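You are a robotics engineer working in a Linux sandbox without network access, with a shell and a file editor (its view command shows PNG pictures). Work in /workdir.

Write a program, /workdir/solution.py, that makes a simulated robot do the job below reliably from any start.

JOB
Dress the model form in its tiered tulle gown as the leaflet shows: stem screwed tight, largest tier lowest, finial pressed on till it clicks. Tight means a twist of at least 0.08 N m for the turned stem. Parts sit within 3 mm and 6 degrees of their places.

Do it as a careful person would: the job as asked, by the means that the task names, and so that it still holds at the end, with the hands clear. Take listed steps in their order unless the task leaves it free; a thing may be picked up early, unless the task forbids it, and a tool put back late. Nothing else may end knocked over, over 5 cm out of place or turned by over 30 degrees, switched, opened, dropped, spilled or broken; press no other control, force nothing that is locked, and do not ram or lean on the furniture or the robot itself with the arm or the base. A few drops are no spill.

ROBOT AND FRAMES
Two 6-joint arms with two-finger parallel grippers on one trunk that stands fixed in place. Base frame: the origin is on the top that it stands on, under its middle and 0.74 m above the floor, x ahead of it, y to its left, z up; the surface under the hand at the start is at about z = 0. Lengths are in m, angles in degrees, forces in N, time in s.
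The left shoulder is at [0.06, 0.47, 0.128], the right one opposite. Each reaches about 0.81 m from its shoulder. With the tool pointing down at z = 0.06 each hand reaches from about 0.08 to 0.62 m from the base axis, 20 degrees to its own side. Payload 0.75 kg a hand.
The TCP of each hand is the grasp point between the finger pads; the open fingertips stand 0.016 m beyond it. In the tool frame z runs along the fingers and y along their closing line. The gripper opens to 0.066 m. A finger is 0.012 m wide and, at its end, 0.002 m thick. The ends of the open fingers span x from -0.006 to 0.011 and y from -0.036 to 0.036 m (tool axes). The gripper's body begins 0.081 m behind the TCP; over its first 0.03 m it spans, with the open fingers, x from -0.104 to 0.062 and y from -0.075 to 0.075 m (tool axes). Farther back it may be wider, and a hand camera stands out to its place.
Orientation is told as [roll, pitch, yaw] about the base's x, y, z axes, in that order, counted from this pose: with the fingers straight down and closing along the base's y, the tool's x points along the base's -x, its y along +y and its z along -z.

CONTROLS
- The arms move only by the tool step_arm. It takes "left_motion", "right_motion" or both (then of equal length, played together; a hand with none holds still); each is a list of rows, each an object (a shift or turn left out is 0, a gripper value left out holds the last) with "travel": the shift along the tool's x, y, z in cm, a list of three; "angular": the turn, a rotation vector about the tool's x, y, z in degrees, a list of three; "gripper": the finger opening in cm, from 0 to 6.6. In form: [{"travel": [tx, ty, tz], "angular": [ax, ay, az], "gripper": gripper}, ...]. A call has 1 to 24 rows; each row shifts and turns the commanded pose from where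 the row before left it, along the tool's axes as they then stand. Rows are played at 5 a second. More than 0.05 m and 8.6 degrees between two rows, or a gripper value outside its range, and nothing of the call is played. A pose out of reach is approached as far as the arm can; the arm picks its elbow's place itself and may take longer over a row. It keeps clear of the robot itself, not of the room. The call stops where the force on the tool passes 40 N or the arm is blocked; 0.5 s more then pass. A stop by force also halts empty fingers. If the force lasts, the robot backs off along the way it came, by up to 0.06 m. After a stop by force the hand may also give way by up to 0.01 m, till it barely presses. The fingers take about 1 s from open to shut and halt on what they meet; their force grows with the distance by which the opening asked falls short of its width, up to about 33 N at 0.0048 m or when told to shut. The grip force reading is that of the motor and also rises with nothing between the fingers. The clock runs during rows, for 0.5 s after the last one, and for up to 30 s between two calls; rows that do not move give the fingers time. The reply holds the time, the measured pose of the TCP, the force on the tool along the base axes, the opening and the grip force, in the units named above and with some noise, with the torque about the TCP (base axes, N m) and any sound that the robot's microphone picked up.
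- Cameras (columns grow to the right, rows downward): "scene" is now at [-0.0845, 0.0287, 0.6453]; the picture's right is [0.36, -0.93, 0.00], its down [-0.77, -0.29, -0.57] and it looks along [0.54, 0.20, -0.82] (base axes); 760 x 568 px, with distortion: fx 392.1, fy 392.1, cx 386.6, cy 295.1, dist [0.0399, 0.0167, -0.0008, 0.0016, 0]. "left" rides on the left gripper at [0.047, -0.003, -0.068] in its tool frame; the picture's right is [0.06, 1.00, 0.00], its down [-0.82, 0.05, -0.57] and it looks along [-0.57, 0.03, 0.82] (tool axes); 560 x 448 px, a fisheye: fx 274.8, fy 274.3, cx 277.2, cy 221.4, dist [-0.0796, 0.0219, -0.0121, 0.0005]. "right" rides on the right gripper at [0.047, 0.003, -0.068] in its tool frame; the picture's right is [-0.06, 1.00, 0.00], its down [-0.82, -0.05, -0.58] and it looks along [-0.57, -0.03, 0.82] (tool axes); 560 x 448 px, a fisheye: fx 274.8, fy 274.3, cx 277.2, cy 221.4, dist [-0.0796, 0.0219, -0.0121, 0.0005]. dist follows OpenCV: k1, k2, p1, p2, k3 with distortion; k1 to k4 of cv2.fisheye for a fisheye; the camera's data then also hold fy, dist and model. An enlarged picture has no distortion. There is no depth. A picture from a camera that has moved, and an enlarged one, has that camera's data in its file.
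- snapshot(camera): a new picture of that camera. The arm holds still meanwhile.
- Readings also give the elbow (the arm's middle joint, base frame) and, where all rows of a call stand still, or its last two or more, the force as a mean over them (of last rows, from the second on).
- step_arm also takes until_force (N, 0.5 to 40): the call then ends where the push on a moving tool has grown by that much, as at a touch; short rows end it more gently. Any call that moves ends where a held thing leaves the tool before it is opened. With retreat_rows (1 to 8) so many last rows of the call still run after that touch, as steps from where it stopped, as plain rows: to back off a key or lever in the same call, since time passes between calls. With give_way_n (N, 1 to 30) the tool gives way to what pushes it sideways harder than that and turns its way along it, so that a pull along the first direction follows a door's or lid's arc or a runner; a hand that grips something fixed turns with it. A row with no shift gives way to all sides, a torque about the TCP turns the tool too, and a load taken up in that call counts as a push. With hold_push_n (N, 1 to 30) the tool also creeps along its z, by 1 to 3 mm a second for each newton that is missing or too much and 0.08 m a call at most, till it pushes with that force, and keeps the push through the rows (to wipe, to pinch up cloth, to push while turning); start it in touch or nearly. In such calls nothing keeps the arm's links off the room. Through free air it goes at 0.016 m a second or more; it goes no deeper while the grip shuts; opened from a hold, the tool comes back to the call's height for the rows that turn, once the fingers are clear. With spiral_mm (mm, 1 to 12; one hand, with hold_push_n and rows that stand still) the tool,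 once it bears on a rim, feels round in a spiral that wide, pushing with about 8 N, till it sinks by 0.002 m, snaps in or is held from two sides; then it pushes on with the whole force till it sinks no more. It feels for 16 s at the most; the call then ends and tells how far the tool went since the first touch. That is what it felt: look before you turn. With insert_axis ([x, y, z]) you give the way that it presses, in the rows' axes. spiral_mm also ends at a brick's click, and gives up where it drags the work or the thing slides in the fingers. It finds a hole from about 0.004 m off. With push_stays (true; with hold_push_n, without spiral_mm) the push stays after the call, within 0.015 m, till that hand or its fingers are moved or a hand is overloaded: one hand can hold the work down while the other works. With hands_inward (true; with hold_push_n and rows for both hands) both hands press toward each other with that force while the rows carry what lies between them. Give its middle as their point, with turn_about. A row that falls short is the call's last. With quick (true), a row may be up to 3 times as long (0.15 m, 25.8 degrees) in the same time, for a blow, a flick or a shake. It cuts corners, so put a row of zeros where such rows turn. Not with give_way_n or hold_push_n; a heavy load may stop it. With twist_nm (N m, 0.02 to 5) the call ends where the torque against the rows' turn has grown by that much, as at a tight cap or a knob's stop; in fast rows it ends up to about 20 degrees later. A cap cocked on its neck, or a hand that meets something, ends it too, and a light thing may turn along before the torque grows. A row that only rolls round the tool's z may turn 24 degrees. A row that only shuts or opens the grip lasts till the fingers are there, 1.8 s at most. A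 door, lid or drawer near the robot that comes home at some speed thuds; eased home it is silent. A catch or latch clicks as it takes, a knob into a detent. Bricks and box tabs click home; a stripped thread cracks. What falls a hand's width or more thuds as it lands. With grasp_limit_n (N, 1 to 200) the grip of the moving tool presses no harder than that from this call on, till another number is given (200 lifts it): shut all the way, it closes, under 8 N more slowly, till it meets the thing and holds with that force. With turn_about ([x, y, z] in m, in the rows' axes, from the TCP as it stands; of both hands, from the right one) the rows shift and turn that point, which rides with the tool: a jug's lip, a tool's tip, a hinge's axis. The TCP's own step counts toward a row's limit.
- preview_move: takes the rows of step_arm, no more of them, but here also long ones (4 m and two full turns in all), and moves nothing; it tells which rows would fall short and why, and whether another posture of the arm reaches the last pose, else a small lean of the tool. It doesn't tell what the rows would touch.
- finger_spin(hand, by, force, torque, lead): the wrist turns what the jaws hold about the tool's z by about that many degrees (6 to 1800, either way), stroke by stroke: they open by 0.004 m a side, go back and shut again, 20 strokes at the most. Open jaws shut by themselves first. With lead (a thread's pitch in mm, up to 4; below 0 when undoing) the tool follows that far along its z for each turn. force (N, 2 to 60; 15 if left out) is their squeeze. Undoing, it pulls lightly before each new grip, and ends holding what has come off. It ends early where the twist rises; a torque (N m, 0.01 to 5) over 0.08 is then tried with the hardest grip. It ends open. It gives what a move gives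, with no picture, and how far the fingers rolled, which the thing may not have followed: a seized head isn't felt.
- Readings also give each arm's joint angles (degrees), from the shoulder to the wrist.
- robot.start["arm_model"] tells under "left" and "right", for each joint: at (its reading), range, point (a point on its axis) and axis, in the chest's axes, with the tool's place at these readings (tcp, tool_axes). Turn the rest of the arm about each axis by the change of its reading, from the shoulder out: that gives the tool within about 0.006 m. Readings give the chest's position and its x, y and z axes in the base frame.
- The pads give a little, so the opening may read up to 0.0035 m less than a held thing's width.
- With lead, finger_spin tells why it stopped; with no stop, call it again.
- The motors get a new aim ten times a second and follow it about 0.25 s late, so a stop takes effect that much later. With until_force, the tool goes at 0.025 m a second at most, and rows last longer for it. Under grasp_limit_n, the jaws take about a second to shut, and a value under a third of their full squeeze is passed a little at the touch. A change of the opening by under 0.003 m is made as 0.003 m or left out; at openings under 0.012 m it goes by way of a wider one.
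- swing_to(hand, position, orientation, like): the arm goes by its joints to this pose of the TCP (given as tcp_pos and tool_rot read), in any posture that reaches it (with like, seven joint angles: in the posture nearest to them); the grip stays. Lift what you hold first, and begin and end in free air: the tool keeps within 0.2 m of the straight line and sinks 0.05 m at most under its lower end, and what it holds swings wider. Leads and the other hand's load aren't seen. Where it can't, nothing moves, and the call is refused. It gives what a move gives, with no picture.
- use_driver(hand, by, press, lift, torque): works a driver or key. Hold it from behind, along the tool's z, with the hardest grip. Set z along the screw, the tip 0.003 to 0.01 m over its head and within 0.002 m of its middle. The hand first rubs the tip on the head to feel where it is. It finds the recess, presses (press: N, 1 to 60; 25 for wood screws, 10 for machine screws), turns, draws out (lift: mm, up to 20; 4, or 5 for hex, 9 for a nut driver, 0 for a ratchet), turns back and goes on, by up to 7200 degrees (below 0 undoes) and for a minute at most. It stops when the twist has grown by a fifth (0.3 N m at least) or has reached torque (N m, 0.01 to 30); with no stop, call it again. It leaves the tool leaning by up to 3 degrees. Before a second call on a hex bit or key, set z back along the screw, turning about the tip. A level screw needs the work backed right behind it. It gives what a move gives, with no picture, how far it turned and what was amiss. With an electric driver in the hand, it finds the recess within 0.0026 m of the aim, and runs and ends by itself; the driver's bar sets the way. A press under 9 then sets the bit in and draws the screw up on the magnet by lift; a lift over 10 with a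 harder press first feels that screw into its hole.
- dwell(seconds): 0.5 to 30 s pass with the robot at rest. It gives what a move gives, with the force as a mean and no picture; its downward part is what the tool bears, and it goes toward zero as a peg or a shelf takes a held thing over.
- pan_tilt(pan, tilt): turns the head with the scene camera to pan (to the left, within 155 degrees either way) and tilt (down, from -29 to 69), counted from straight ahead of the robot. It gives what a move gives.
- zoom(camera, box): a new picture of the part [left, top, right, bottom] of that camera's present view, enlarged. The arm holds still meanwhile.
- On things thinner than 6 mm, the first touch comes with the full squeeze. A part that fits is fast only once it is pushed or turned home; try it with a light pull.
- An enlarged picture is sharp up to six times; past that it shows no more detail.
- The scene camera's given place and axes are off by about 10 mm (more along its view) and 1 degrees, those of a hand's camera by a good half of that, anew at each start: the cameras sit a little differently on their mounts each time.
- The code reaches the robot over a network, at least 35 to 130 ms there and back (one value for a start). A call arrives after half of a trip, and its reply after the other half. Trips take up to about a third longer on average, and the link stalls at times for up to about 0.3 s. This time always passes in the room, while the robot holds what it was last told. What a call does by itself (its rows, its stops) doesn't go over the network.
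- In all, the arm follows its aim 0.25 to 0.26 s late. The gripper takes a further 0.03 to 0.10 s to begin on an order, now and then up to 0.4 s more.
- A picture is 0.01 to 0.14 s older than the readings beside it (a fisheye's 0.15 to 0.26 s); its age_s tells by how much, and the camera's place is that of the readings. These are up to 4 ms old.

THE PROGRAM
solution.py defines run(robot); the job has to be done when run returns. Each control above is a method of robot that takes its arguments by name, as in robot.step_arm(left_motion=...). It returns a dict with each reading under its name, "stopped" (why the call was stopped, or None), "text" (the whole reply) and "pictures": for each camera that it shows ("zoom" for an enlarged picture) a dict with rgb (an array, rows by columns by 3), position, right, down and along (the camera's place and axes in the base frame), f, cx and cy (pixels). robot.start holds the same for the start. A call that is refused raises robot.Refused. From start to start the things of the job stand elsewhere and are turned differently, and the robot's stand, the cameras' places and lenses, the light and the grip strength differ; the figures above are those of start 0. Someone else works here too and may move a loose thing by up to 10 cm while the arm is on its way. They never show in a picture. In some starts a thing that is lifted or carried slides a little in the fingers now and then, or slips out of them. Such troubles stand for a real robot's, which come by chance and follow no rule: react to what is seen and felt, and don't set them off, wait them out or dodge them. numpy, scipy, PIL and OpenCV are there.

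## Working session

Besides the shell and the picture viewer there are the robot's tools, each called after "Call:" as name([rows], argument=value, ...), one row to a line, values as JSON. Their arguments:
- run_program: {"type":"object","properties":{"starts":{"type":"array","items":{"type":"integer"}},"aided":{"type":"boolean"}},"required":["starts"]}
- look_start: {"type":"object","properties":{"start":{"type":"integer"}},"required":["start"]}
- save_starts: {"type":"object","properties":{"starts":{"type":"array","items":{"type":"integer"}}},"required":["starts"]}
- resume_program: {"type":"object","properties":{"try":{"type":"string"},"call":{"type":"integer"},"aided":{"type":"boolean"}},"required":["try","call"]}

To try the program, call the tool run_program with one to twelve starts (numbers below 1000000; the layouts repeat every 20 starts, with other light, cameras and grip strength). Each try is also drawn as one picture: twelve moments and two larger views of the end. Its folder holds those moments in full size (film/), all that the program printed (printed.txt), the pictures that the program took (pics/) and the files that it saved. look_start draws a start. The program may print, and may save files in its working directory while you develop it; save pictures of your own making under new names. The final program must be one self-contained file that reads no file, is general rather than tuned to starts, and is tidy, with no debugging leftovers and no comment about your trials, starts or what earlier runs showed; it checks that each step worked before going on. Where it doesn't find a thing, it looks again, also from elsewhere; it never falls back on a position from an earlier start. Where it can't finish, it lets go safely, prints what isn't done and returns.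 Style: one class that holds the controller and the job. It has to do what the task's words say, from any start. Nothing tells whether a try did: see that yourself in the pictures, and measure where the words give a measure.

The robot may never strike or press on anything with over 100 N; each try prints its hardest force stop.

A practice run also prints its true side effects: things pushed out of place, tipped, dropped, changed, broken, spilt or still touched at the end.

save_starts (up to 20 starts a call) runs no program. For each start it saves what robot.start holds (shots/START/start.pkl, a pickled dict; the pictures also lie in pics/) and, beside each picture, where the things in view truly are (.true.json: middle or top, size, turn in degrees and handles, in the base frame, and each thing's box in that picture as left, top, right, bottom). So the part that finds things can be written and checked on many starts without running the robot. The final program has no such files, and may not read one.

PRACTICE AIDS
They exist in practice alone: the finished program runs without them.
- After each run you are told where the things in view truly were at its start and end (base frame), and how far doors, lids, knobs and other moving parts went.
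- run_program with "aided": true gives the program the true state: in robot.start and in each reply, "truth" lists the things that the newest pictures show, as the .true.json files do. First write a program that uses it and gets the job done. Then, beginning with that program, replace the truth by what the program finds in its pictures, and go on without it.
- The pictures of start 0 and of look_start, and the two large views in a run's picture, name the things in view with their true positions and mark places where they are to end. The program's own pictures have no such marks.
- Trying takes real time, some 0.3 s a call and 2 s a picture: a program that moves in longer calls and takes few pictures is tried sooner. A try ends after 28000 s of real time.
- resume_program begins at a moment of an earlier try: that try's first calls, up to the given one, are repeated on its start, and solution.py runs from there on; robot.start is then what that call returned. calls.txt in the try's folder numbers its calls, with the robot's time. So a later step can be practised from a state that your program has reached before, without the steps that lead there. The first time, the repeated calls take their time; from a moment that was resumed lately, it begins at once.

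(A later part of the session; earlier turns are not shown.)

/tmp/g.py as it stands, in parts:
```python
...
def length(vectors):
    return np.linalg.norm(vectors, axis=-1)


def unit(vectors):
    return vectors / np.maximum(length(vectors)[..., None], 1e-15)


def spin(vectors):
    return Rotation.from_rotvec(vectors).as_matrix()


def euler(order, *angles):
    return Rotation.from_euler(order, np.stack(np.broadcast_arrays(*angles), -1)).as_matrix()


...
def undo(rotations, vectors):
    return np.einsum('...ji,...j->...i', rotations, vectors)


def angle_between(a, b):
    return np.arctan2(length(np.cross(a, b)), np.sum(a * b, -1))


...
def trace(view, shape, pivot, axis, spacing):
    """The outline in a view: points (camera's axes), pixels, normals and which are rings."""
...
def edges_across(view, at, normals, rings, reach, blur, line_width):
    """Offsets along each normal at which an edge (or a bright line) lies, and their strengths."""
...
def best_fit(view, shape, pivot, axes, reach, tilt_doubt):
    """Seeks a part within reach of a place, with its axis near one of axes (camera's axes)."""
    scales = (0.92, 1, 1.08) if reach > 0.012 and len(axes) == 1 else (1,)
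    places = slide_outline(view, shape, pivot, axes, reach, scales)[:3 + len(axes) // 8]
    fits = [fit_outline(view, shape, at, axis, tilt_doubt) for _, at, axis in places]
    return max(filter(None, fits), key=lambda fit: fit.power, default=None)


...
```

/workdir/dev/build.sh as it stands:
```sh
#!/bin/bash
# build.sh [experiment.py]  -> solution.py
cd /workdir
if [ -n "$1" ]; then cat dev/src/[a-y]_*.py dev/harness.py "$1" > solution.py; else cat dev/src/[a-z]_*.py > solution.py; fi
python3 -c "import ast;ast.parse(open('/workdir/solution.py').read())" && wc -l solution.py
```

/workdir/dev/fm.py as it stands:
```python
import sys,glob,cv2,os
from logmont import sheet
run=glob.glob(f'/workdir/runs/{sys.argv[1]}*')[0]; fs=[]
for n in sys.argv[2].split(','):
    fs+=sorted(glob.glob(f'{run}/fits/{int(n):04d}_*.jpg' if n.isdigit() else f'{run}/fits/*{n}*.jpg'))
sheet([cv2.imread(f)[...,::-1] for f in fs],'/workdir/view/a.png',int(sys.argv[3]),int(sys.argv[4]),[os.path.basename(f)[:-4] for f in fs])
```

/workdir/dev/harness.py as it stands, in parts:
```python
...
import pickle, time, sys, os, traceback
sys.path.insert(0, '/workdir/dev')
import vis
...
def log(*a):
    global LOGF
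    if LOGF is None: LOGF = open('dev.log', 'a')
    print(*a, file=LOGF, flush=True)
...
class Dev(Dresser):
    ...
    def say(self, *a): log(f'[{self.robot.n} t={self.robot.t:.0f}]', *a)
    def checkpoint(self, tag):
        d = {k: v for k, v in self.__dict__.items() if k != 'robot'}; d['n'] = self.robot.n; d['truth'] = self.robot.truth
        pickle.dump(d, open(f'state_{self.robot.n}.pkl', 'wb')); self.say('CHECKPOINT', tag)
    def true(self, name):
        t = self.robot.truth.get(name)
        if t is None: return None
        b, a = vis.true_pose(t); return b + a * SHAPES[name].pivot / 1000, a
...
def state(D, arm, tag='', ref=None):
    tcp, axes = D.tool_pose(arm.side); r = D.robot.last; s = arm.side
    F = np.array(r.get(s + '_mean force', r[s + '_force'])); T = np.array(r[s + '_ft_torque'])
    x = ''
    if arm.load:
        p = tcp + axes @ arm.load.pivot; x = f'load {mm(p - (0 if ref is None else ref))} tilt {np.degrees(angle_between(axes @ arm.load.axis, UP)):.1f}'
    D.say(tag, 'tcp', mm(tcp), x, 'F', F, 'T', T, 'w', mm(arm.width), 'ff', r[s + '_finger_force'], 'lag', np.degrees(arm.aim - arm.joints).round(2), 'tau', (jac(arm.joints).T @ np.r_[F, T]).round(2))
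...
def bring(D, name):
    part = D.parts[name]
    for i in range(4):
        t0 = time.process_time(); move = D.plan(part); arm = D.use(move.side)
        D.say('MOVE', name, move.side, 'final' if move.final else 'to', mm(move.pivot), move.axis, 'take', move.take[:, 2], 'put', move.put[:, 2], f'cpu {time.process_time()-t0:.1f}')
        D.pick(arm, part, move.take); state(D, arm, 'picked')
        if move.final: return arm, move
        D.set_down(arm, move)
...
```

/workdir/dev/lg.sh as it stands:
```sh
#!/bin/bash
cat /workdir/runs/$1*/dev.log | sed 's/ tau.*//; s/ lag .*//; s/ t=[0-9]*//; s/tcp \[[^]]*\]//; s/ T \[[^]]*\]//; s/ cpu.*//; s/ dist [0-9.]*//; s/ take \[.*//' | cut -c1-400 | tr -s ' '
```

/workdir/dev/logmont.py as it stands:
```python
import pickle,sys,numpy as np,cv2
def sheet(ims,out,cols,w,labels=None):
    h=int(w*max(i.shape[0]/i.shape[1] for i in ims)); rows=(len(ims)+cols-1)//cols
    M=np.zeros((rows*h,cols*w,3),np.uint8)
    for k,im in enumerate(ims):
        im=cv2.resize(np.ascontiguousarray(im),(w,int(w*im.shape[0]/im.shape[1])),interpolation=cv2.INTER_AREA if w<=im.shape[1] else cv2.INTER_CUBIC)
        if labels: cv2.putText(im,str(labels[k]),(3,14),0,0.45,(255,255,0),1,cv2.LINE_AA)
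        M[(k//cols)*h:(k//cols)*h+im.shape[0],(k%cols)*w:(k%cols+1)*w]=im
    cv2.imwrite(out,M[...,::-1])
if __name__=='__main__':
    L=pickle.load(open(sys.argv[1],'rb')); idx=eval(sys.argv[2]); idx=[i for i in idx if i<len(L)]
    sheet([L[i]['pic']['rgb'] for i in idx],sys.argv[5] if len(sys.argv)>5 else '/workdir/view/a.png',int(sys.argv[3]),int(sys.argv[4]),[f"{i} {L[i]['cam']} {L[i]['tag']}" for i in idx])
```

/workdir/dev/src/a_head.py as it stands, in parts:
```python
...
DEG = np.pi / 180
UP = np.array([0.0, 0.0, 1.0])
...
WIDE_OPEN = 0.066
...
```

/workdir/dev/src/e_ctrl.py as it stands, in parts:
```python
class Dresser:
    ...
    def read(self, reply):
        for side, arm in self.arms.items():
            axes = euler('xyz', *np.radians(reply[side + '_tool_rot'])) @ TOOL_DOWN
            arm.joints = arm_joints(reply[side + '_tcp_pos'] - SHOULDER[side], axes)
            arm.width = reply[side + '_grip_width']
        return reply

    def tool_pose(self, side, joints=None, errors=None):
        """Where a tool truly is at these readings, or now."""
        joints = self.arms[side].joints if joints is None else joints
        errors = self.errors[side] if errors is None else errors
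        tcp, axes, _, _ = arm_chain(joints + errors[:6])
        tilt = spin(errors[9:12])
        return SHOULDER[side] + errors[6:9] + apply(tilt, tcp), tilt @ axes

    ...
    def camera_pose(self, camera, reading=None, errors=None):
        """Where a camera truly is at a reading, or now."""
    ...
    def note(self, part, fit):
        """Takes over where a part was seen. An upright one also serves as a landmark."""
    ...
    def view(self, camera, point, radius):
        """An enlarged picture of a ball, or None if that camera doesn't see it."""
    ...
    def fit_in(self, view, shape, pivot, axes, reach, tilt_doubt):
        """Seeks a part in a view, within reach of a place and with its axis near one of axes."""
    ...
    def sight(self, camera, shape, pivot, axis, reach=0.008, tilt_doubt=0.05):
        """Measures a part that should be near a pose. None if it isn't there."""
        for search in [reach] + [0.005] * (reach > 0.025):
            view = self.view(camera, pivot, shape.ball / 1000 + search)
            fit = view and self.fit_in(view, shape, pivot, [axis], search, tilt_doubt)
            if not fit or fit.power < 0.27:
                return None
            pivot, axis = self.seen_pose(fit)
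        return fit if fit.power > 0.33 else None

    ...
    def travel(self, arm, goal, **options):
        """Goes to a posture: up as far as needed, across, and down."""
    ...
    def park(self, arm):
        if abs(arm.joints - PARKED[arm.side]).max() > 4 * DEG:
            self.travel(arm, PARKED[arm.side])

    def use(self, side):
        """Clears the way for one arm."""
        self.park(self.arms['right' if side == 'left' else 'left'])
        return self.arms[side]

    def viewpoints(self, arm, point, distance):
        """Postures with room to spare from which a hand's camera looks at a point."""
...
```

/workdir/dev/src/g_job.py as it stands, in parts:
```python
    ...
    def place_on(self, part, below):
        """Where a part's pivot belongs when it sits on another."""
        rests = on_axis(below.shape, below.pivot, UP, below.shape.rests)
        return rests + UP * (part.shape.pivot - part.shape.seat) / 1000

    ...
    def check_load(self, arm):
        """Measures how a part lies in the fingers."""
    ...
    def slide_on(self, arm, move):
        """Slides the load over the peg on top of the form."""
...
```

View /workdir/view/a.png

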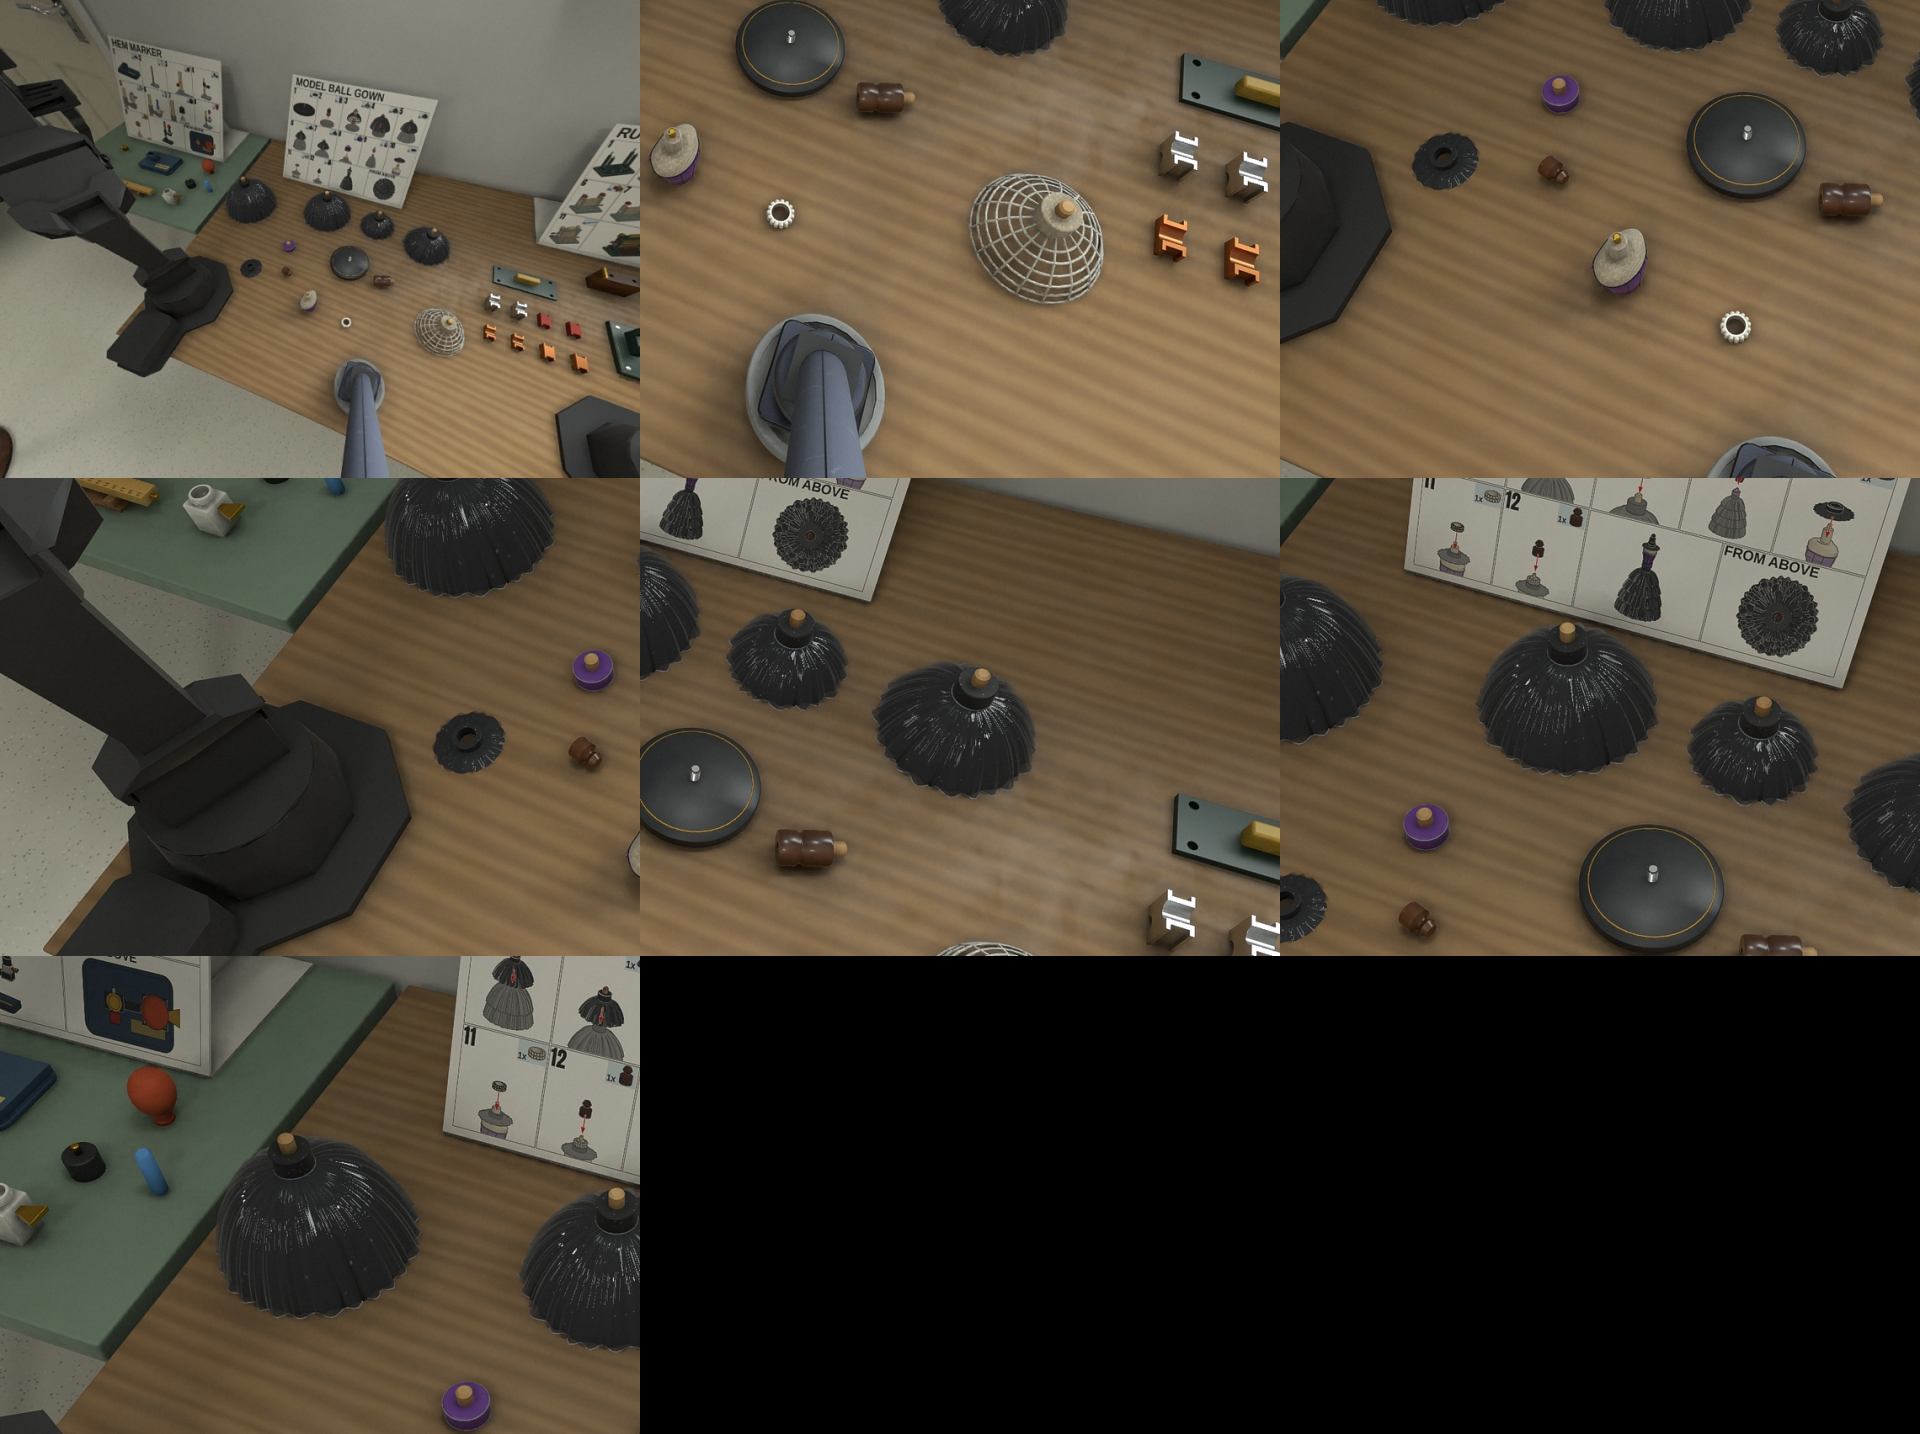

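```bash
cd /workdir && python3 - <<'E'
import re
p='dev/src/e_ctrl.py'; s=open(p).read()
s=s.replace("""            fit = view and self.fit_in(view, shape, pivot, [axis], search, tilt_doubt)""","""            fit = view and self.fit_in(view, shape, pivot, np.atleast_2d(axis), search, tilt_doubt)""")
open(p,'w').write(s)
E
cat > dev/x10.py <<'E'
@guard
def run(robot):
    D = Dev(robot, '/workdir/runs/024_start0/state_555.pkl')
    name = 'finial'; p = D.parts[name]; p.pivot = D.true(name)[0] + [0.009, -0.005, 0]
    D.say(D.robot.truth[name])
    D.park(D.arms['left'])
    ways = euler('ZY', np.arange(16) * 22.5 * DEG, 90 * DEG)[..., 2]
    fit = D.sight('scene', p.shape, p.pivot, ways, 0.02, 0.2); D.note(p, fit); D.say(p.pivot, p.axis)
    arm, move = bring(D, name)
    part = arm.load.part; below = D.tower[-1]
    D.slide_on(arm, move); home = D.place_on(part, below)
    D.check_load(arm); state(D, arm, 'seen', home)
    D.read(D.robot.dwell(seconds=0.5)); D.checkpoint('finial on pin')
E
dev/build.sh dev/x10.py
```

```text
1187 solution.py
```

Call:
resume_program(try="024_start0", call=555, aided=true)

```text
start 0: the program ran to its end; ended at 779 s after 114 calls; force stops 0; side effects: gown finial is still touched; picture: runs/025_start0/film.png
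truly, at the start (base frame, m): model form foot middle [0.288, 0.11, 0.017], turned -93.0 degrees; hoop cage middle [0.185, -0.145, 0.038], turned 103.0 degrees; largest tulle tier middle [0.391, 0.477, 0.056], turned -140.0 degrees; large tulle tier middle [0.442, 0.234, 0.046], turned 90.0 degrees; medium tulle tier middle [0.421, -0.079, 0.04], turned -79.0 degrees; small tulle tier middle [0.444, 0.072, 0.033], turned 84.0 degrees; satin sash middle [0.279, 0.29, 0.014], turned 141.0 degrees; model bodice middle [0.134, 0.168, 0.04], turned 169.0 degrees; neck ruff middle [0.18, 0.36, 0.006], turned 26.0 degrees; pearl choker middle [0.125, 0.066, 0.004], turned -38.0 degrees; turned stem middle [0.263, 0.007, 0.014], turned 19.0 degrees; neck finial middle [0.199, 0.258, 0.01], turned -110.0 degrees; feed block middle [0.445, -0.5, 0.027], turned -90.0 degrees; rubber buffer middle [0.295, -0.418, 0.007], turned -90.0 degrees; thumb nut middle [0.445, -0.595, 0.008], turned 90.0 degrees; fluter yoke middle [0.39, -0.325, 0.014], turned -90.0 degrees
truly, at the end (base frame, m): largest tulle tier middle [0.287, 0.107, 0.062], turned 159.0 degrees; large tulle tier middle [0.287, 0.107, 0.094], turned 40.0 degrees; medium tulle tier middle [0.287, 0.107, 0.123], turned -60.0 degrees; small tulle tier middle [0.287, 0.106, 0.152], turned 114.0 degrees; satin sash middle [0.287, 0.106, 0.186], turned 101.0 degrees; model bodice middle [0.287, 0.107, 0.228], turned -160.0 degrees; neck ruff middle [0.288, 0.105, 0.246], turned 8.0 degrees; pearl choker middle [0.287, 0.105, 0.255], turned -27.0 degrees; neck finial middle [0.284, 0.109, 0.307], turned 141.0 degrees; rubber buffer middle [0.295, -0.418, 0.007], turned -90.0 degrees; half bearing middle [0.22,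 -0.418, 0.008], turned -90.0 degrees; feed block middle [0.445, -0.5, 0.027], turned -90.0 degrees; rubber buffer middle [0.295, -0.362, 0.007], turned -90.0 degrees; half bearing middle [0.22, -0.362, 0.008], turned -90.0 degrees; double bearing middle [0.295, -0.306, 0.015], turned -90.0 degrees; thumb nut middle [0.445, -0.595, 0.008], turned 90.0 degrees
Traceback (most recent call last):
  File "solution.py", line 1122, in g
    try: f(robot)
         ~^^^^^^^
  File "solution.py", line 1185, in run
    D.slide_on(arm, move); home = D.place_on(part, below)
    ~~~~~~~~~~^^^^^^^^^^^
  File "solution.py", line 1021, in slide_on
    raise Setback(f'the {shape.label} does not go onto the {below.shape.label}')
<run_path>.Setback: the finial does not go onto the pearl choker
```

```bash
cd /workdir && dev/lg.sh 025
```

```text
[555] {'name': 'neck finial', 'centre': [0.199, 0.258, 0.01], 'size': [0.02, 0.02, 0.026], 'yaw': -110.0, 'tilt': 90, 'foot_top_z': [0.0, 0.02], 'n': 555}
[557] fit scene finial reach 0.020 power 0.59 at [219.6 262. -11.4] moved [ 11.6 9. -21.4] tilt 87.5 dtilt 3.0
[557] [0.21 0.2545 0.0105] [-0.3571 -0.933 0.044 ]
[557] MOVE finial left to [350. 330. 10.5] [ 0.7064 -0.7064 0.044 ]
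[559] fit left finial reach 0.015 power 0.58 at [209.2 251.3 5.9] moved [-0.8 -3.2 -4.7] tilt 89.7 dtilt 2.3
[560] settle 3.0 [[-1.3, -2.0, 0.6]]
[566] settle 0.8 [[0.3, -0.6, 1.1], [0.8, 0.7, -0.8], [0.7, 0.6, -0.5], [-0.4, 1.2, -0.7], [-1.1, 0.2, -0.6], [-0.8, -0.1, -0.0]]
[569] fit left finial reach 0.008 power 0.44 at [209.3 251.8 32.3] moved [ 0.6 -0.7 1.4] tilt 89.5 dtilt 0.2
[569] picked load [209.3 251.8 32.3] tilt 89.5 F [-0.3 -0.32 -2.55] w 19.1 ff 19.3
[571] fit left finial reach 0.008 power 0.45 at [350.2 329.7 40.7] moved [ 0.5 -0.5 -0.1] tilt 87.4 dtilt 0.1
[572] settle 2.0 [[0.7, 0.2, -0.1]]
[576] fit left finial reach 0.015 power 0.54 at [349.2 330.1 6.2] moved [-1.2 0.4 -2.8] tilt 89.7 dtilt 2.3
[576] MOVE finial left final [296.5 99.7 272.2] [0. 0. 1.]
[578] fit left finial reach 0.015 power 0.46 at [346. 333. 2.3] moved [-3.2 2.9 -3.9] tilt 89.6 dtilt 0.5
[579] settle 3.0 [[-0.6, 0.1, -0.3]]
[581] settle 0.8 [[0.2, -0.2, 1.7], [0.2, -0.2, 0.9]]
[584] fit left finial reach 0.008 power 0.44 at [347.5 334.7 30. ] moved [1.3 1.7 2.6] tilt 89.3 dtilt 0.3
[584] picked load [347.5 334.7 30. ] tilt 89.3 F [-0.68 0.05 -2.25] w 18.7 ff 19.1
[586] fit left finial reach 0.008 power 0.54 at [297.2 99.7 308.7] moved [ 0.3 0.4 -0.1] tilt 0.9 dtilt 0.4
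[587] fit left choker reach 0.006 power 0.36 at [298.2 97.5 253.6] moved [ 1.7 -2.2 -1.6] tilt 1.2 dtilt 1.2
[595] LOWER finial depth 8.0 left 7.7 [-0.2 -0.1 22.2]1.5 [-1.1 -0.6 15.3]1.6 [ 1.3 1.2 11.5]1.6 [-0.2 0.4 11.7]-0.2 [ 0.4 0.7 11.7]1.6 [ 0.3 0.1 10.3]-0.3 [-0.7 -0.8 8.1]2.3 [-0. -1.8 7.7]7.1
[597] fit left finial reach 0.008 power 0.54 at [295.1 101. 304.7] moved [-0.1 -0. -0. ] tilt 1.3 dtilt 0.8
[598] fit left choker reach 0.006 power 0.33 at [297.9 98.3 254.3] moved [ 1.4 -1.5 -1. ] tilt 0.4 dtilt 0.4
[607] LOWER finial depth 8.0 left 7.8 [ 0.6 0.5 22.1]1.4 [-0.7 -0.4 15.2]1.4 [ 1.8 0.5 12.8]0.9 [-0.7 -0.9 11.8]0.8 [ 0.4 -0. 10.7]1.4 [-0.5 0. 8.5]1.4 [1.5 0.6 7.8]2.1 [-0.2 -0.1 7.9]4.8 [-1.1 -0.8 7.8]6.5
[609] fit left finial reach 0.008 power 0.53 at [296.8 101.7 304.6] moved [ 0.1 -0.2 0.3] tilt 0.5 dtilt 0.4
[610] fit left choker reach 0.006 power 0.39 at [297.8 97.6 254.4] moved [ 1.3 -2.1 -0.8] tilt 0.6 dtilt 0.6
[618] LOWER finial depth 8.0 left 7.8 [-0.2 -1.3 21.5]1.8 [ 0.2 0.1 15.2]2.1 [ 0.4 -0.1 12.8]1.8 [-1.1 -1. 9.2]1.8 [0.3 0. 8.2]0.3 [ 1. -0.8 7.9]3.3 [ 0.7 -0.8 7.7]4.9 [0.9 0.5 7.8]9.3
[620] fit left finial reach 0.008 power 0.53 at [295.8 100.6 304.3] moved [-0.3 0.2 -0. ] tilt 1.1 dtilt 0.2
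[621] fit left choker reach 0.006 power 0.39 at [297.9 97.8 254.2] moved [ 1.3 -1.9 -1. ] tilt 0.7 dtilt 0.7
[628] LOWER finial depth 8.0 left 7.9 [-0.4 -1.1 20.3]1.3 [ 0.5 -0.1 14.4]1.4 [ 0.3 0.2 12.4]1.5 [ 0.7 0.3 10.2]1.8 [-0.1 0.2 9. ]1.0 [ 0.3 -0.1 7.9]4.2 [ 0.1 -0.6 7.9]6.5
[630] fit left finial reach 0.008 power 0.53 at [297.7 102. 304.9] moved [ 0.4 -0.3 -0. ] tilt 1.0 dtilt 0.1
[631] fit left choker reach 0.006 power 0.41 at [296.7 99.9 255.8] moved [0.1 0.1 0.6] tilt 0.6 dtilt 0.6
[636] LOWER finial depth 8.0 left 7.8 [-0.1 -2. 22.5]1.6 [ 0.5 -0.1 12.5]1.5 [0.7 0.6 8.9]1.8 [-1.2 -0.6 7.9]3.4 [0.9 0. 7.8]7.3
[638] fit left finial reach 0.008 power 0.54 at [296.3 102.6 304.9] moved [-0.3 0.4 -0.2] tilt 0.6 dtilt 0.3
[639] fit left choker reach 0.006 power 0.34 at [296.5 100.6 255.3] moved [-0.1 0.8 0.1] tilt 2.8 dtilt 2.8
[647] LOWER finial depth 8.0 left 7.5 [-0.1 -0.8 23. ]1.6 [-1.2 0.3 15.9]2.1 [ 0.4 0.4 12.2]1.7 [0.4 0.4 9.2]1.8 [-0.5 -0.3 8. ]2.6 [-0.9 -1.1 7.9]3.6 [ 0.7 -0.7 7.7]5.7 [ 0.4 -0.9 7.5]7.7
[649] fit left finial reach 0.008 power 0.53 at [298.2 100.4 303.9] moved [ 0.1 -0.3 -0.1] tilt 1.0 dtilt 0.0
[650] fit left choker reach 0.006 power 0.39 at [297.2 99.3 255.1] moved [ 0.7 -0.5 -0.2] tilt 0.2 dtilt 0.2
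[657] LOWER finial depth 8.0 left 7.2 [ 0.4 -1.8 17.7]1.5 [ 0.5 1.2 12.8]1.6 [-0.2 -0.6 9.8]-1.2 [ 0.7 -1. 7.8]2.4 [0.1 0.3 7.6]2.2 [ 0. -0. 7.5]5.5 [-0.5 0.2 7.2]7.4
[659] fit left finial reach 0.008 power 0.55 at [296. 101.2 303.8] moved [-0.1 0.1 0.2] tilt 0.5 dtilt 0.5
[660] fit left choker reach 0.006 power 0.42 at [296.4 100.1 255.5] moved [-0.1 0.4 0.3] tilt 1.0 dtilt 1.0
[668] LOWER finial depth 8.0 left 7.4 [-0.8 -1.7 22. ]1.9 [ 1.3 0.2 13.6]1.8 [1.3 1. 9.8]1.4 [-0.5 1.3 9.4]-1.8 [-1.5 0.1 8.6]-1.4 [-0.7 -1.1 8.1]2.1 [ 0.8 -0.5 7.8]4.9 [ 0.5 -1.3 7.4]7.0
Traceback (most recent call last):
 File "solution.py", line 1122, in g
 try: f(robot)
 ~^^^^^^^
 File "solution.py", line 1185, in run
 D.slide_on(arm, move); home = D.place_on(part, below)
 ~~~~~~~~~~^^^^^^^^^^^
 File "solution.py", line 1021, in slide_on
 raise Setback(f'the {shape.label} does not go onto the {below.shape.label}')
<run_path>.Setback: the finial does not go onto the pearl choker
```

```bash
cd /workdir && python3 dev/fm.py 025 586,587,598,631,639,660 3 560
```

```text
(no output)
```

View /workdir/view/a.png

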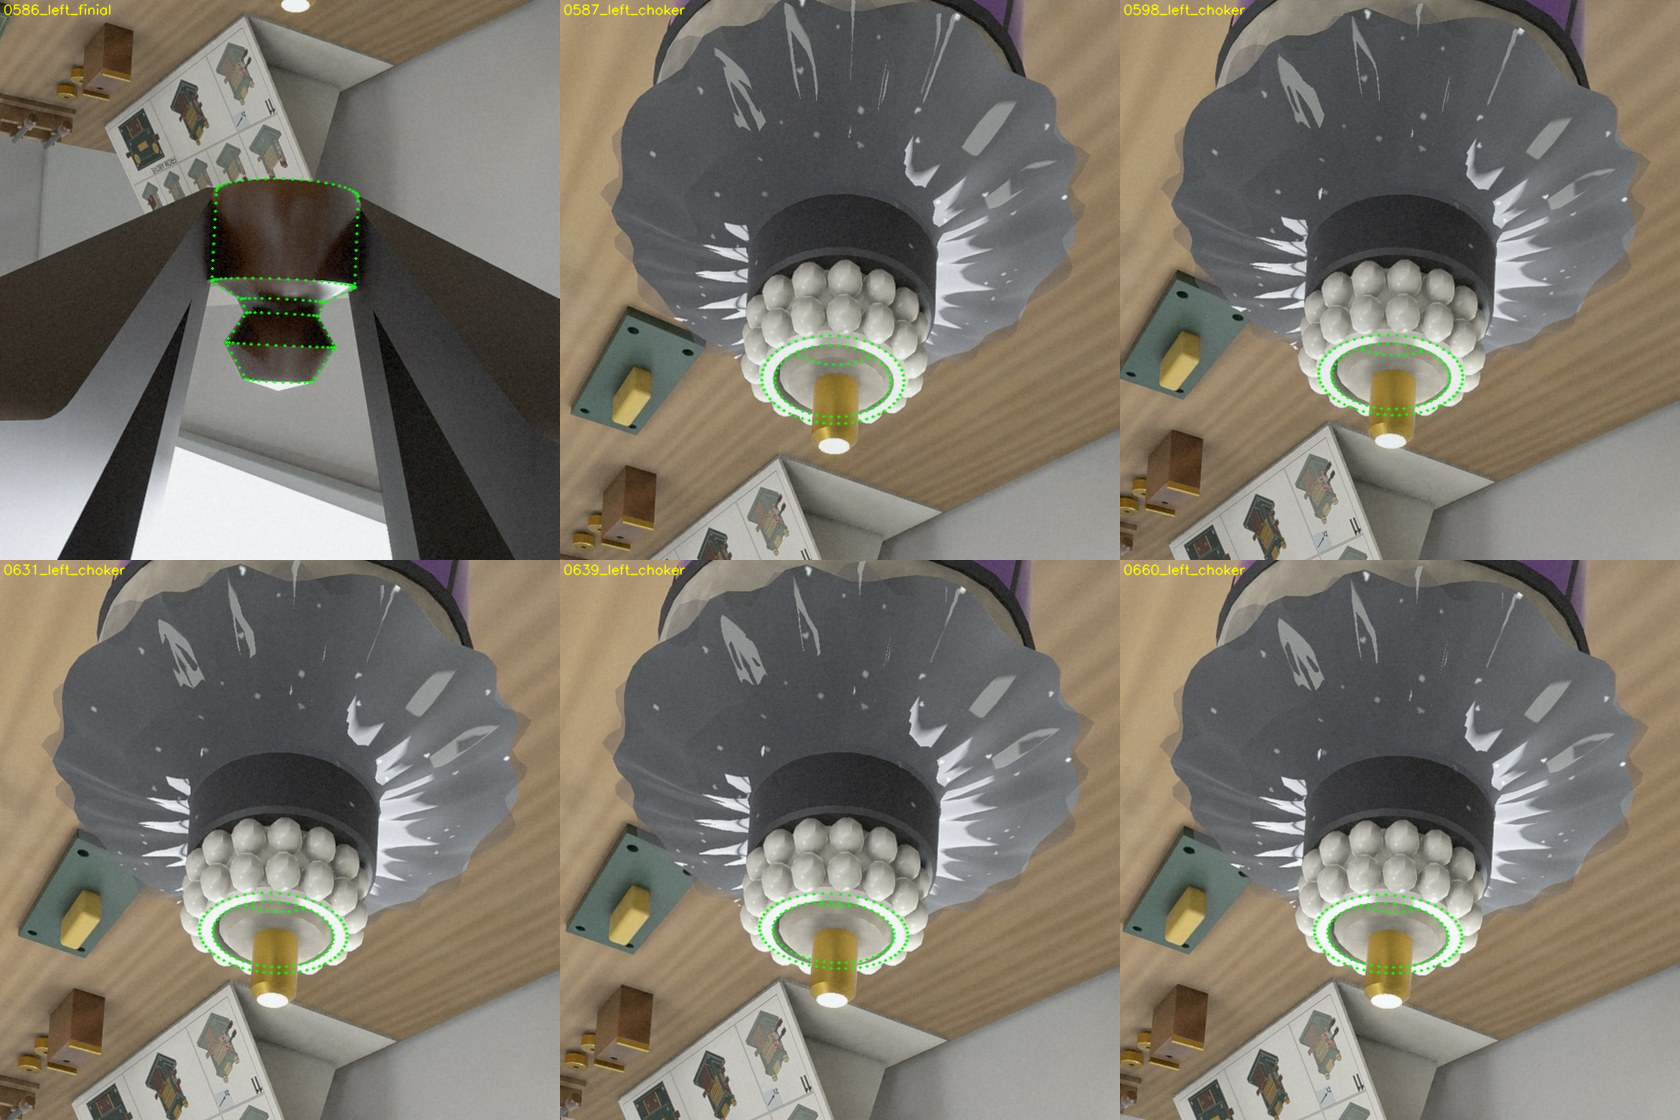

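```bash
cd /workdir && ls runs/025_start0/pics | head; cat > dev/x10.py <<'E'
@guard
def run(robot):
    D = Dev(robot, '/workdir/runs/024_start0/state_555.pkl')
    name = 'finial'; p = D.parts[name]; p.pivot, p.axis = np.array([0.2092, 0.2513, 0.0098]), unit(np.array([-0.3571, -0.933, 0]))
    arm = D.use('left'); out = []
    for tag, pt, d, rad in (('finial', p.pivot, 0.06, 0.026), ('top', D.parts['choker'].pivot, 0.06, 0.028)):
        J = D.viewpoints(arm, pt, d); J = J[abs(J[:, 5]) < 150 * DEG]; ax = D.tool_pose('left', J)[1]; look = ax[..., 2] - 0.7 * ax[..., 0]; done = [0]
        for i in range(7): done.append(length(look[:, None] - look[done]).min(1).argmax())
        for i in sorted(done, key=lambda i: J[i, 5]):
            D.travel(arm, J[i], grip=WIDE_OPEN); D.robot.dwell(seconds=0.5)
            v = D.view('left', pt, rad)
            if v: out.append(dict(tag=tag, rgb=v.rgb, f=v.f, centre=v.centre, size=v.size, pose=D.camera_pose('left', v.reading), pt=pt))
    pickle.dump(out, open('views.pkl', 'wb'))
E
dev/build.sh dev/x10.py
```

```text
614_zoom.json
614_zoom.png
616_zoom.json
616_zoom.png
627_zoom.json
627_zoom.png
629_zoom.json
629_zoom.png
634_zoom.json
634_zoom.png
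1187 solution.py
```

Call:
resume_program(try="024_start0", call=555, aided=true)

```text
start 0: the program ran to its end; ended at 725 s after 50 calls; force stops 0; side effects: none; picture: runs/026_start0/film.png
truly, at the start (base frame, m): model form foot middle [0.288, 0.11, 0.017], turned -93.0 degrees; hoop cage middle [0.185, -0.145, 0.038], turned 103.0 degrees; largest tulle tier middle [0.391, 0.477, 0.056], turned -140.0 degrees; large tulle tier middle [0.442, 0.234, 0.046], turned 90.0 degrees; medium tulle tier middle [0.421, -0.079, 0.04], turned -79.0 degrees; small tulle tier middle [0.444, 0.072, 0.033], turned 84.0 degrees; satin sash middle [0.279, 0.29, 0.014], turned 141.0 degrees; model bodice middle [0.134, 0.168, 0.04], turned 169.0 degrees; neck ruff middle [0.18, 0.36, 0.006], turned 26.0 degrees; pearl choker middle [0.125, 0.066, 0.004], turned -38.0 degrees; turned stem middle [0.263, 0.007, 0.014], turned 19.0 degrees; neck finial middle [0.199, 0.258, 0.01], turned -110.0 degrees; feed block middle [0.445, -0.5, 0.027], turned -90.0 degrees; rubber buffer middle [0.295, -0.418, 0.007], turned -90.0 degrees; thumb nut middle [0.445, -0.595, 0.008], turned 90.0 degrees; fluter yoke middle [0.39, -0.325, 0.014], turned -90.0 degrees
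truly, at the end (base frame, m): largest tulle tier middle [0.287, 0.107, 0.062], turned 159.0 degrees; large tulle tier middle [0.287, 0.107, 0.094], turned 40.0 degrees; medium tulle tier middle [0.287, 0.107, 0.123], turned -60.0 degrees; small tulle tier middle [0.287, 0.106, 0.152], turned 114.0 degrees; satin sash middle [0.287, 0.106, 0.186], turned 101.0 degrees; model bodice middle [0.287, 0.106, 0.228], turned -160.0 degrees; neck ruff middle [0.288, 0.105, 0.246], turned 8.0 degrees; pearl choker middle [0.287, 0.105, 0.255], turned -26.0 degrees; neck finial middle [0.199, 0.258, 0.01], turned -110.0 degrees; rubber buffer middle [0.295, -0.418, 0.007], turned -90.0 degrees; half bearing middle [0.22, -0.418, 0.008], turned -90.0 degrees; feed block middle [0.445, -0.5, 0.027], turned -90.0 degrees; rubber buffer middle [0.295, -0.362, 0.007], turned -90.0 degrees; half bearing middle [0.22, -0.362, 0.008], turned -90.0 degrees; double bearing middle [0.295, -0.306, 0.015], turned -90.0 degrees; fluter yoke middle [0.39, -0.325, 0.014], turned -90.0 degrees
```

```bash
cd /workdir && cat > dev/core.py <<'E'
import glob
for _f in sorted(glob.glob('/workdir/dev/src/[a-y]_*.py')): exec(open(_f).read())
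np.set_printoptions(precision=3, suppress=True, linewidth=200)
def mkview(d):
    return Record(camera=d.get('camera'), f=d['f'], centre=np.array(d['centre']), size=np.array(d['rgb'].shape[1::-1]), rgb=d['rgb'], blurred={}, tone=np.log(d['rgb'].astype('f4') + 25))
def drawfit(view, shape, pivot, axis, z=1, im=None):
    if im is None: im = cv2.resize((255 * (view.rgb / 255.) ** 0.7).astype('u1'), None, fx=z, fy=z, interpolation=cv2.INTER_CUBIC)
    for u in trace(view, shape, pivot, axis, 8)[1]: cv2.circle(im, tuple((((u + .5) * z - .5) * 16).round().astype(int).tolist()), 14, (0, 255, 0), -1, cv2.LINE_AA, 4)
    return im
E
cat > dev/prof.py <<'E'
import pickle,sys
sys.path.insert(0,'/workdir/dev')
from core import *
from scipy.spatial import cKDTree
from logmont import sheet
def fit_profile(V, make, P, pivot, axis, fixed=(), out='/workdir/view/a.png'):
    keys=[k for k in P if k not in fixed]; n=len(keys); views=[mkview(d) for d in V]
    x=np.r_[[P[k] for k in keys], np.zeros(6+2*len(V))]; x0=x.copy()
    sig=np.r_[np.full(n,1.0),[5,5,5,5,5,5],np.full(2*len(V),0.4)]
    def model(x,i):
        sh=make({**P,**dict(zip(keys,x))}); pl,R=V[i]['pose']
        return sh, undo(R,pivot+x[n:n+3]/1000-pl)+np.r_[x[n+6+2*i:n+8+2*i],0]/1000, undo(R,spin(x[n+3:n+6]*DEG)@axis)
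    for w in (6,5,4,3,3,2,2,1.5,1.5,1,1):
        H=np.diag(sig**-2.); g=(x0-x)/sig**2
        for i,v in enumerate(views):
            _,at,nr,rings=trace(v,*model(x,i),4); off,st=edges_across(v,at,nr,rings,3*w+2,1,4)
            vote=st*np.exp(-.5*(off/w)**2); tot=vote.sum(1); aim=(vote*off).sum(1)/(tot+1e-9); wt=tot/(tot+.1)/max(w,1)**2/6
            J=np.zeros((len(at),len(x)))
            for j in list(range(n+6))+[n+6+2*i,n+7+2*i]:
                y=x.copy(); y[j]+=.02; _,a2,n2,_=trace(v,*model(y,i),4)
                if len(a2)!=len(at) or abs(a2-at).max()>1:
                    f=lambda a,nn:np.c_[a,8*(nn[:,0]**2-nn[:,1]**2),16*nn[:,0]*nn[:,1]]
                    d,k=cKDTree(f(a2,n2)).query(f(at,nr)); s=((a2[k]-at)*nr).sum(1); J[:,j]=np.where(d<.6,s,0)/.02
                else: J[:,j]=((a2-at)*nr).sum(1)/.02
            H+=(J.T*wt)@J; g+=(J.T*wt)@aim
        x=x+np.linalg.solve(H,g)
    sd=np.sqrt(np.diag(np.linalg.inv(H)))
    print({k:(round(float(a),2),round(float(b),2)) for k,a,b in zip(keys,x,sd)}); print('pivot',(pivot*1000+x[n:n+3]),'rot',x[n+3:n+6],'shifts',x[n+6:])
    ims=[]
    for i,v in enumerate(views):
        sh,p,a=model(x,i); f=best_fit(v,sh,p,[a],0.006,0.1); print(i,f'power {f.power:.2f}',(f.pivot-p)*1000,'dist',p[2].round(3),np.degrees(angle_between(f.axis,a)).round(1))
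        ims.append(drawfit(v,sh,p,a))
    sheet(ims,out,4,480)
if __name__=='__main__':
    V=pickle.load(open('/workdir/runs/026_start0/views.pkl','rb'))
    if sys.argv[1]=='finial':
        V=[v for v in V if v['tag']=='finial']
        P=dict(rh=3.17,r0=9.7,r1=9.7,z1=12.3,r2=5.6,z2=14.6,r3=4.85,z3=16.4,r4=7.4,z4=20.5,r5=4.5,z5=25)
        make=lambda P:Record(pivot=13,rings=[],profile=[(0,8,''),(P['rh'],8,''),(P['rh'],0,'r'),(P['r0'],0,'rs')]+[(P[f'r{i}'],P[f'z{i}'],'rs') for i in (1,2,3,4)]+[(P['r5'],P['z5'],'r'),(0,26,'')])
        fit_profile(V,make,P,V[0]['pt'],unit(np.array([-0.3571,-0.933,0])))
    else:
        V=[v for v in V if v['tag']=='top']
        P=dict(ro=9.65,ri=7.9,zc=8.1,rn=6.25,zn=9,rp=2.93,zp=16,rt=2,zt=17,rh=12.05,zh=0,zl=-7.5)
        make=lambda P:Record(pivot=4,rings=[],profile=[(0,-11,''),(27,-11,''),(P['rh'],P['zl'],'rs'),(P['rh'],P['zh'],'r'),(11.6,0.1,''),(11.6,5,''),(P['ro'],P['zc'],'r'),(P['ri'],P['zc'],'r'),(P['rn'],P['zn'],'r'),(P['rp'],P['zn'],'rs'),(P['rp'],P['zp'],'rs'),(P['rt'],P['zt'],'r'),(0,P['zt'],'')])
        fit_profile(V,make,P,V[0]['pt'],UP,fixed=['zc'],out='/workdir/view/b.png')
E
python3 dev/prof.py finial; python3 dev/prof.py top
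```

```text
Traceback (most recent call last):
  File "/workdir/dev/prof.py", line 3, in <module>
    from core import *
  File "/workdir/dev/core.py", line 2, in <module>
    for _f in sorted(glob.glob('/workdir/dev/src/[a-y]_*.py')): exec(open(_f).read())
                                                                ~~~~^^^^^^^^^^^^^^^^^
  File "<string>", line 2
    def holds(self, part, pivot, axis, cylinders, headroom=0.05):
IndentationError: unexpected indent
Traceback (most recent call last):
  File "/workdir/dev/prof.py", line 3, in <module>
    from core import *
  File "/workdir/dev/core.py", line 2, in <module>
    for _f in sorted(glob.glob('/workdir/dev/src/[a-y]_*.py')): exec(open(_f).read())
                                                                ~~~~^^^^^^^^^^^^^^^^^
  File "<string>", line 2
    def holds(self, part, pivot, axis, cylinders, headroom=0.05):
IndentationError: unexpected indent
```

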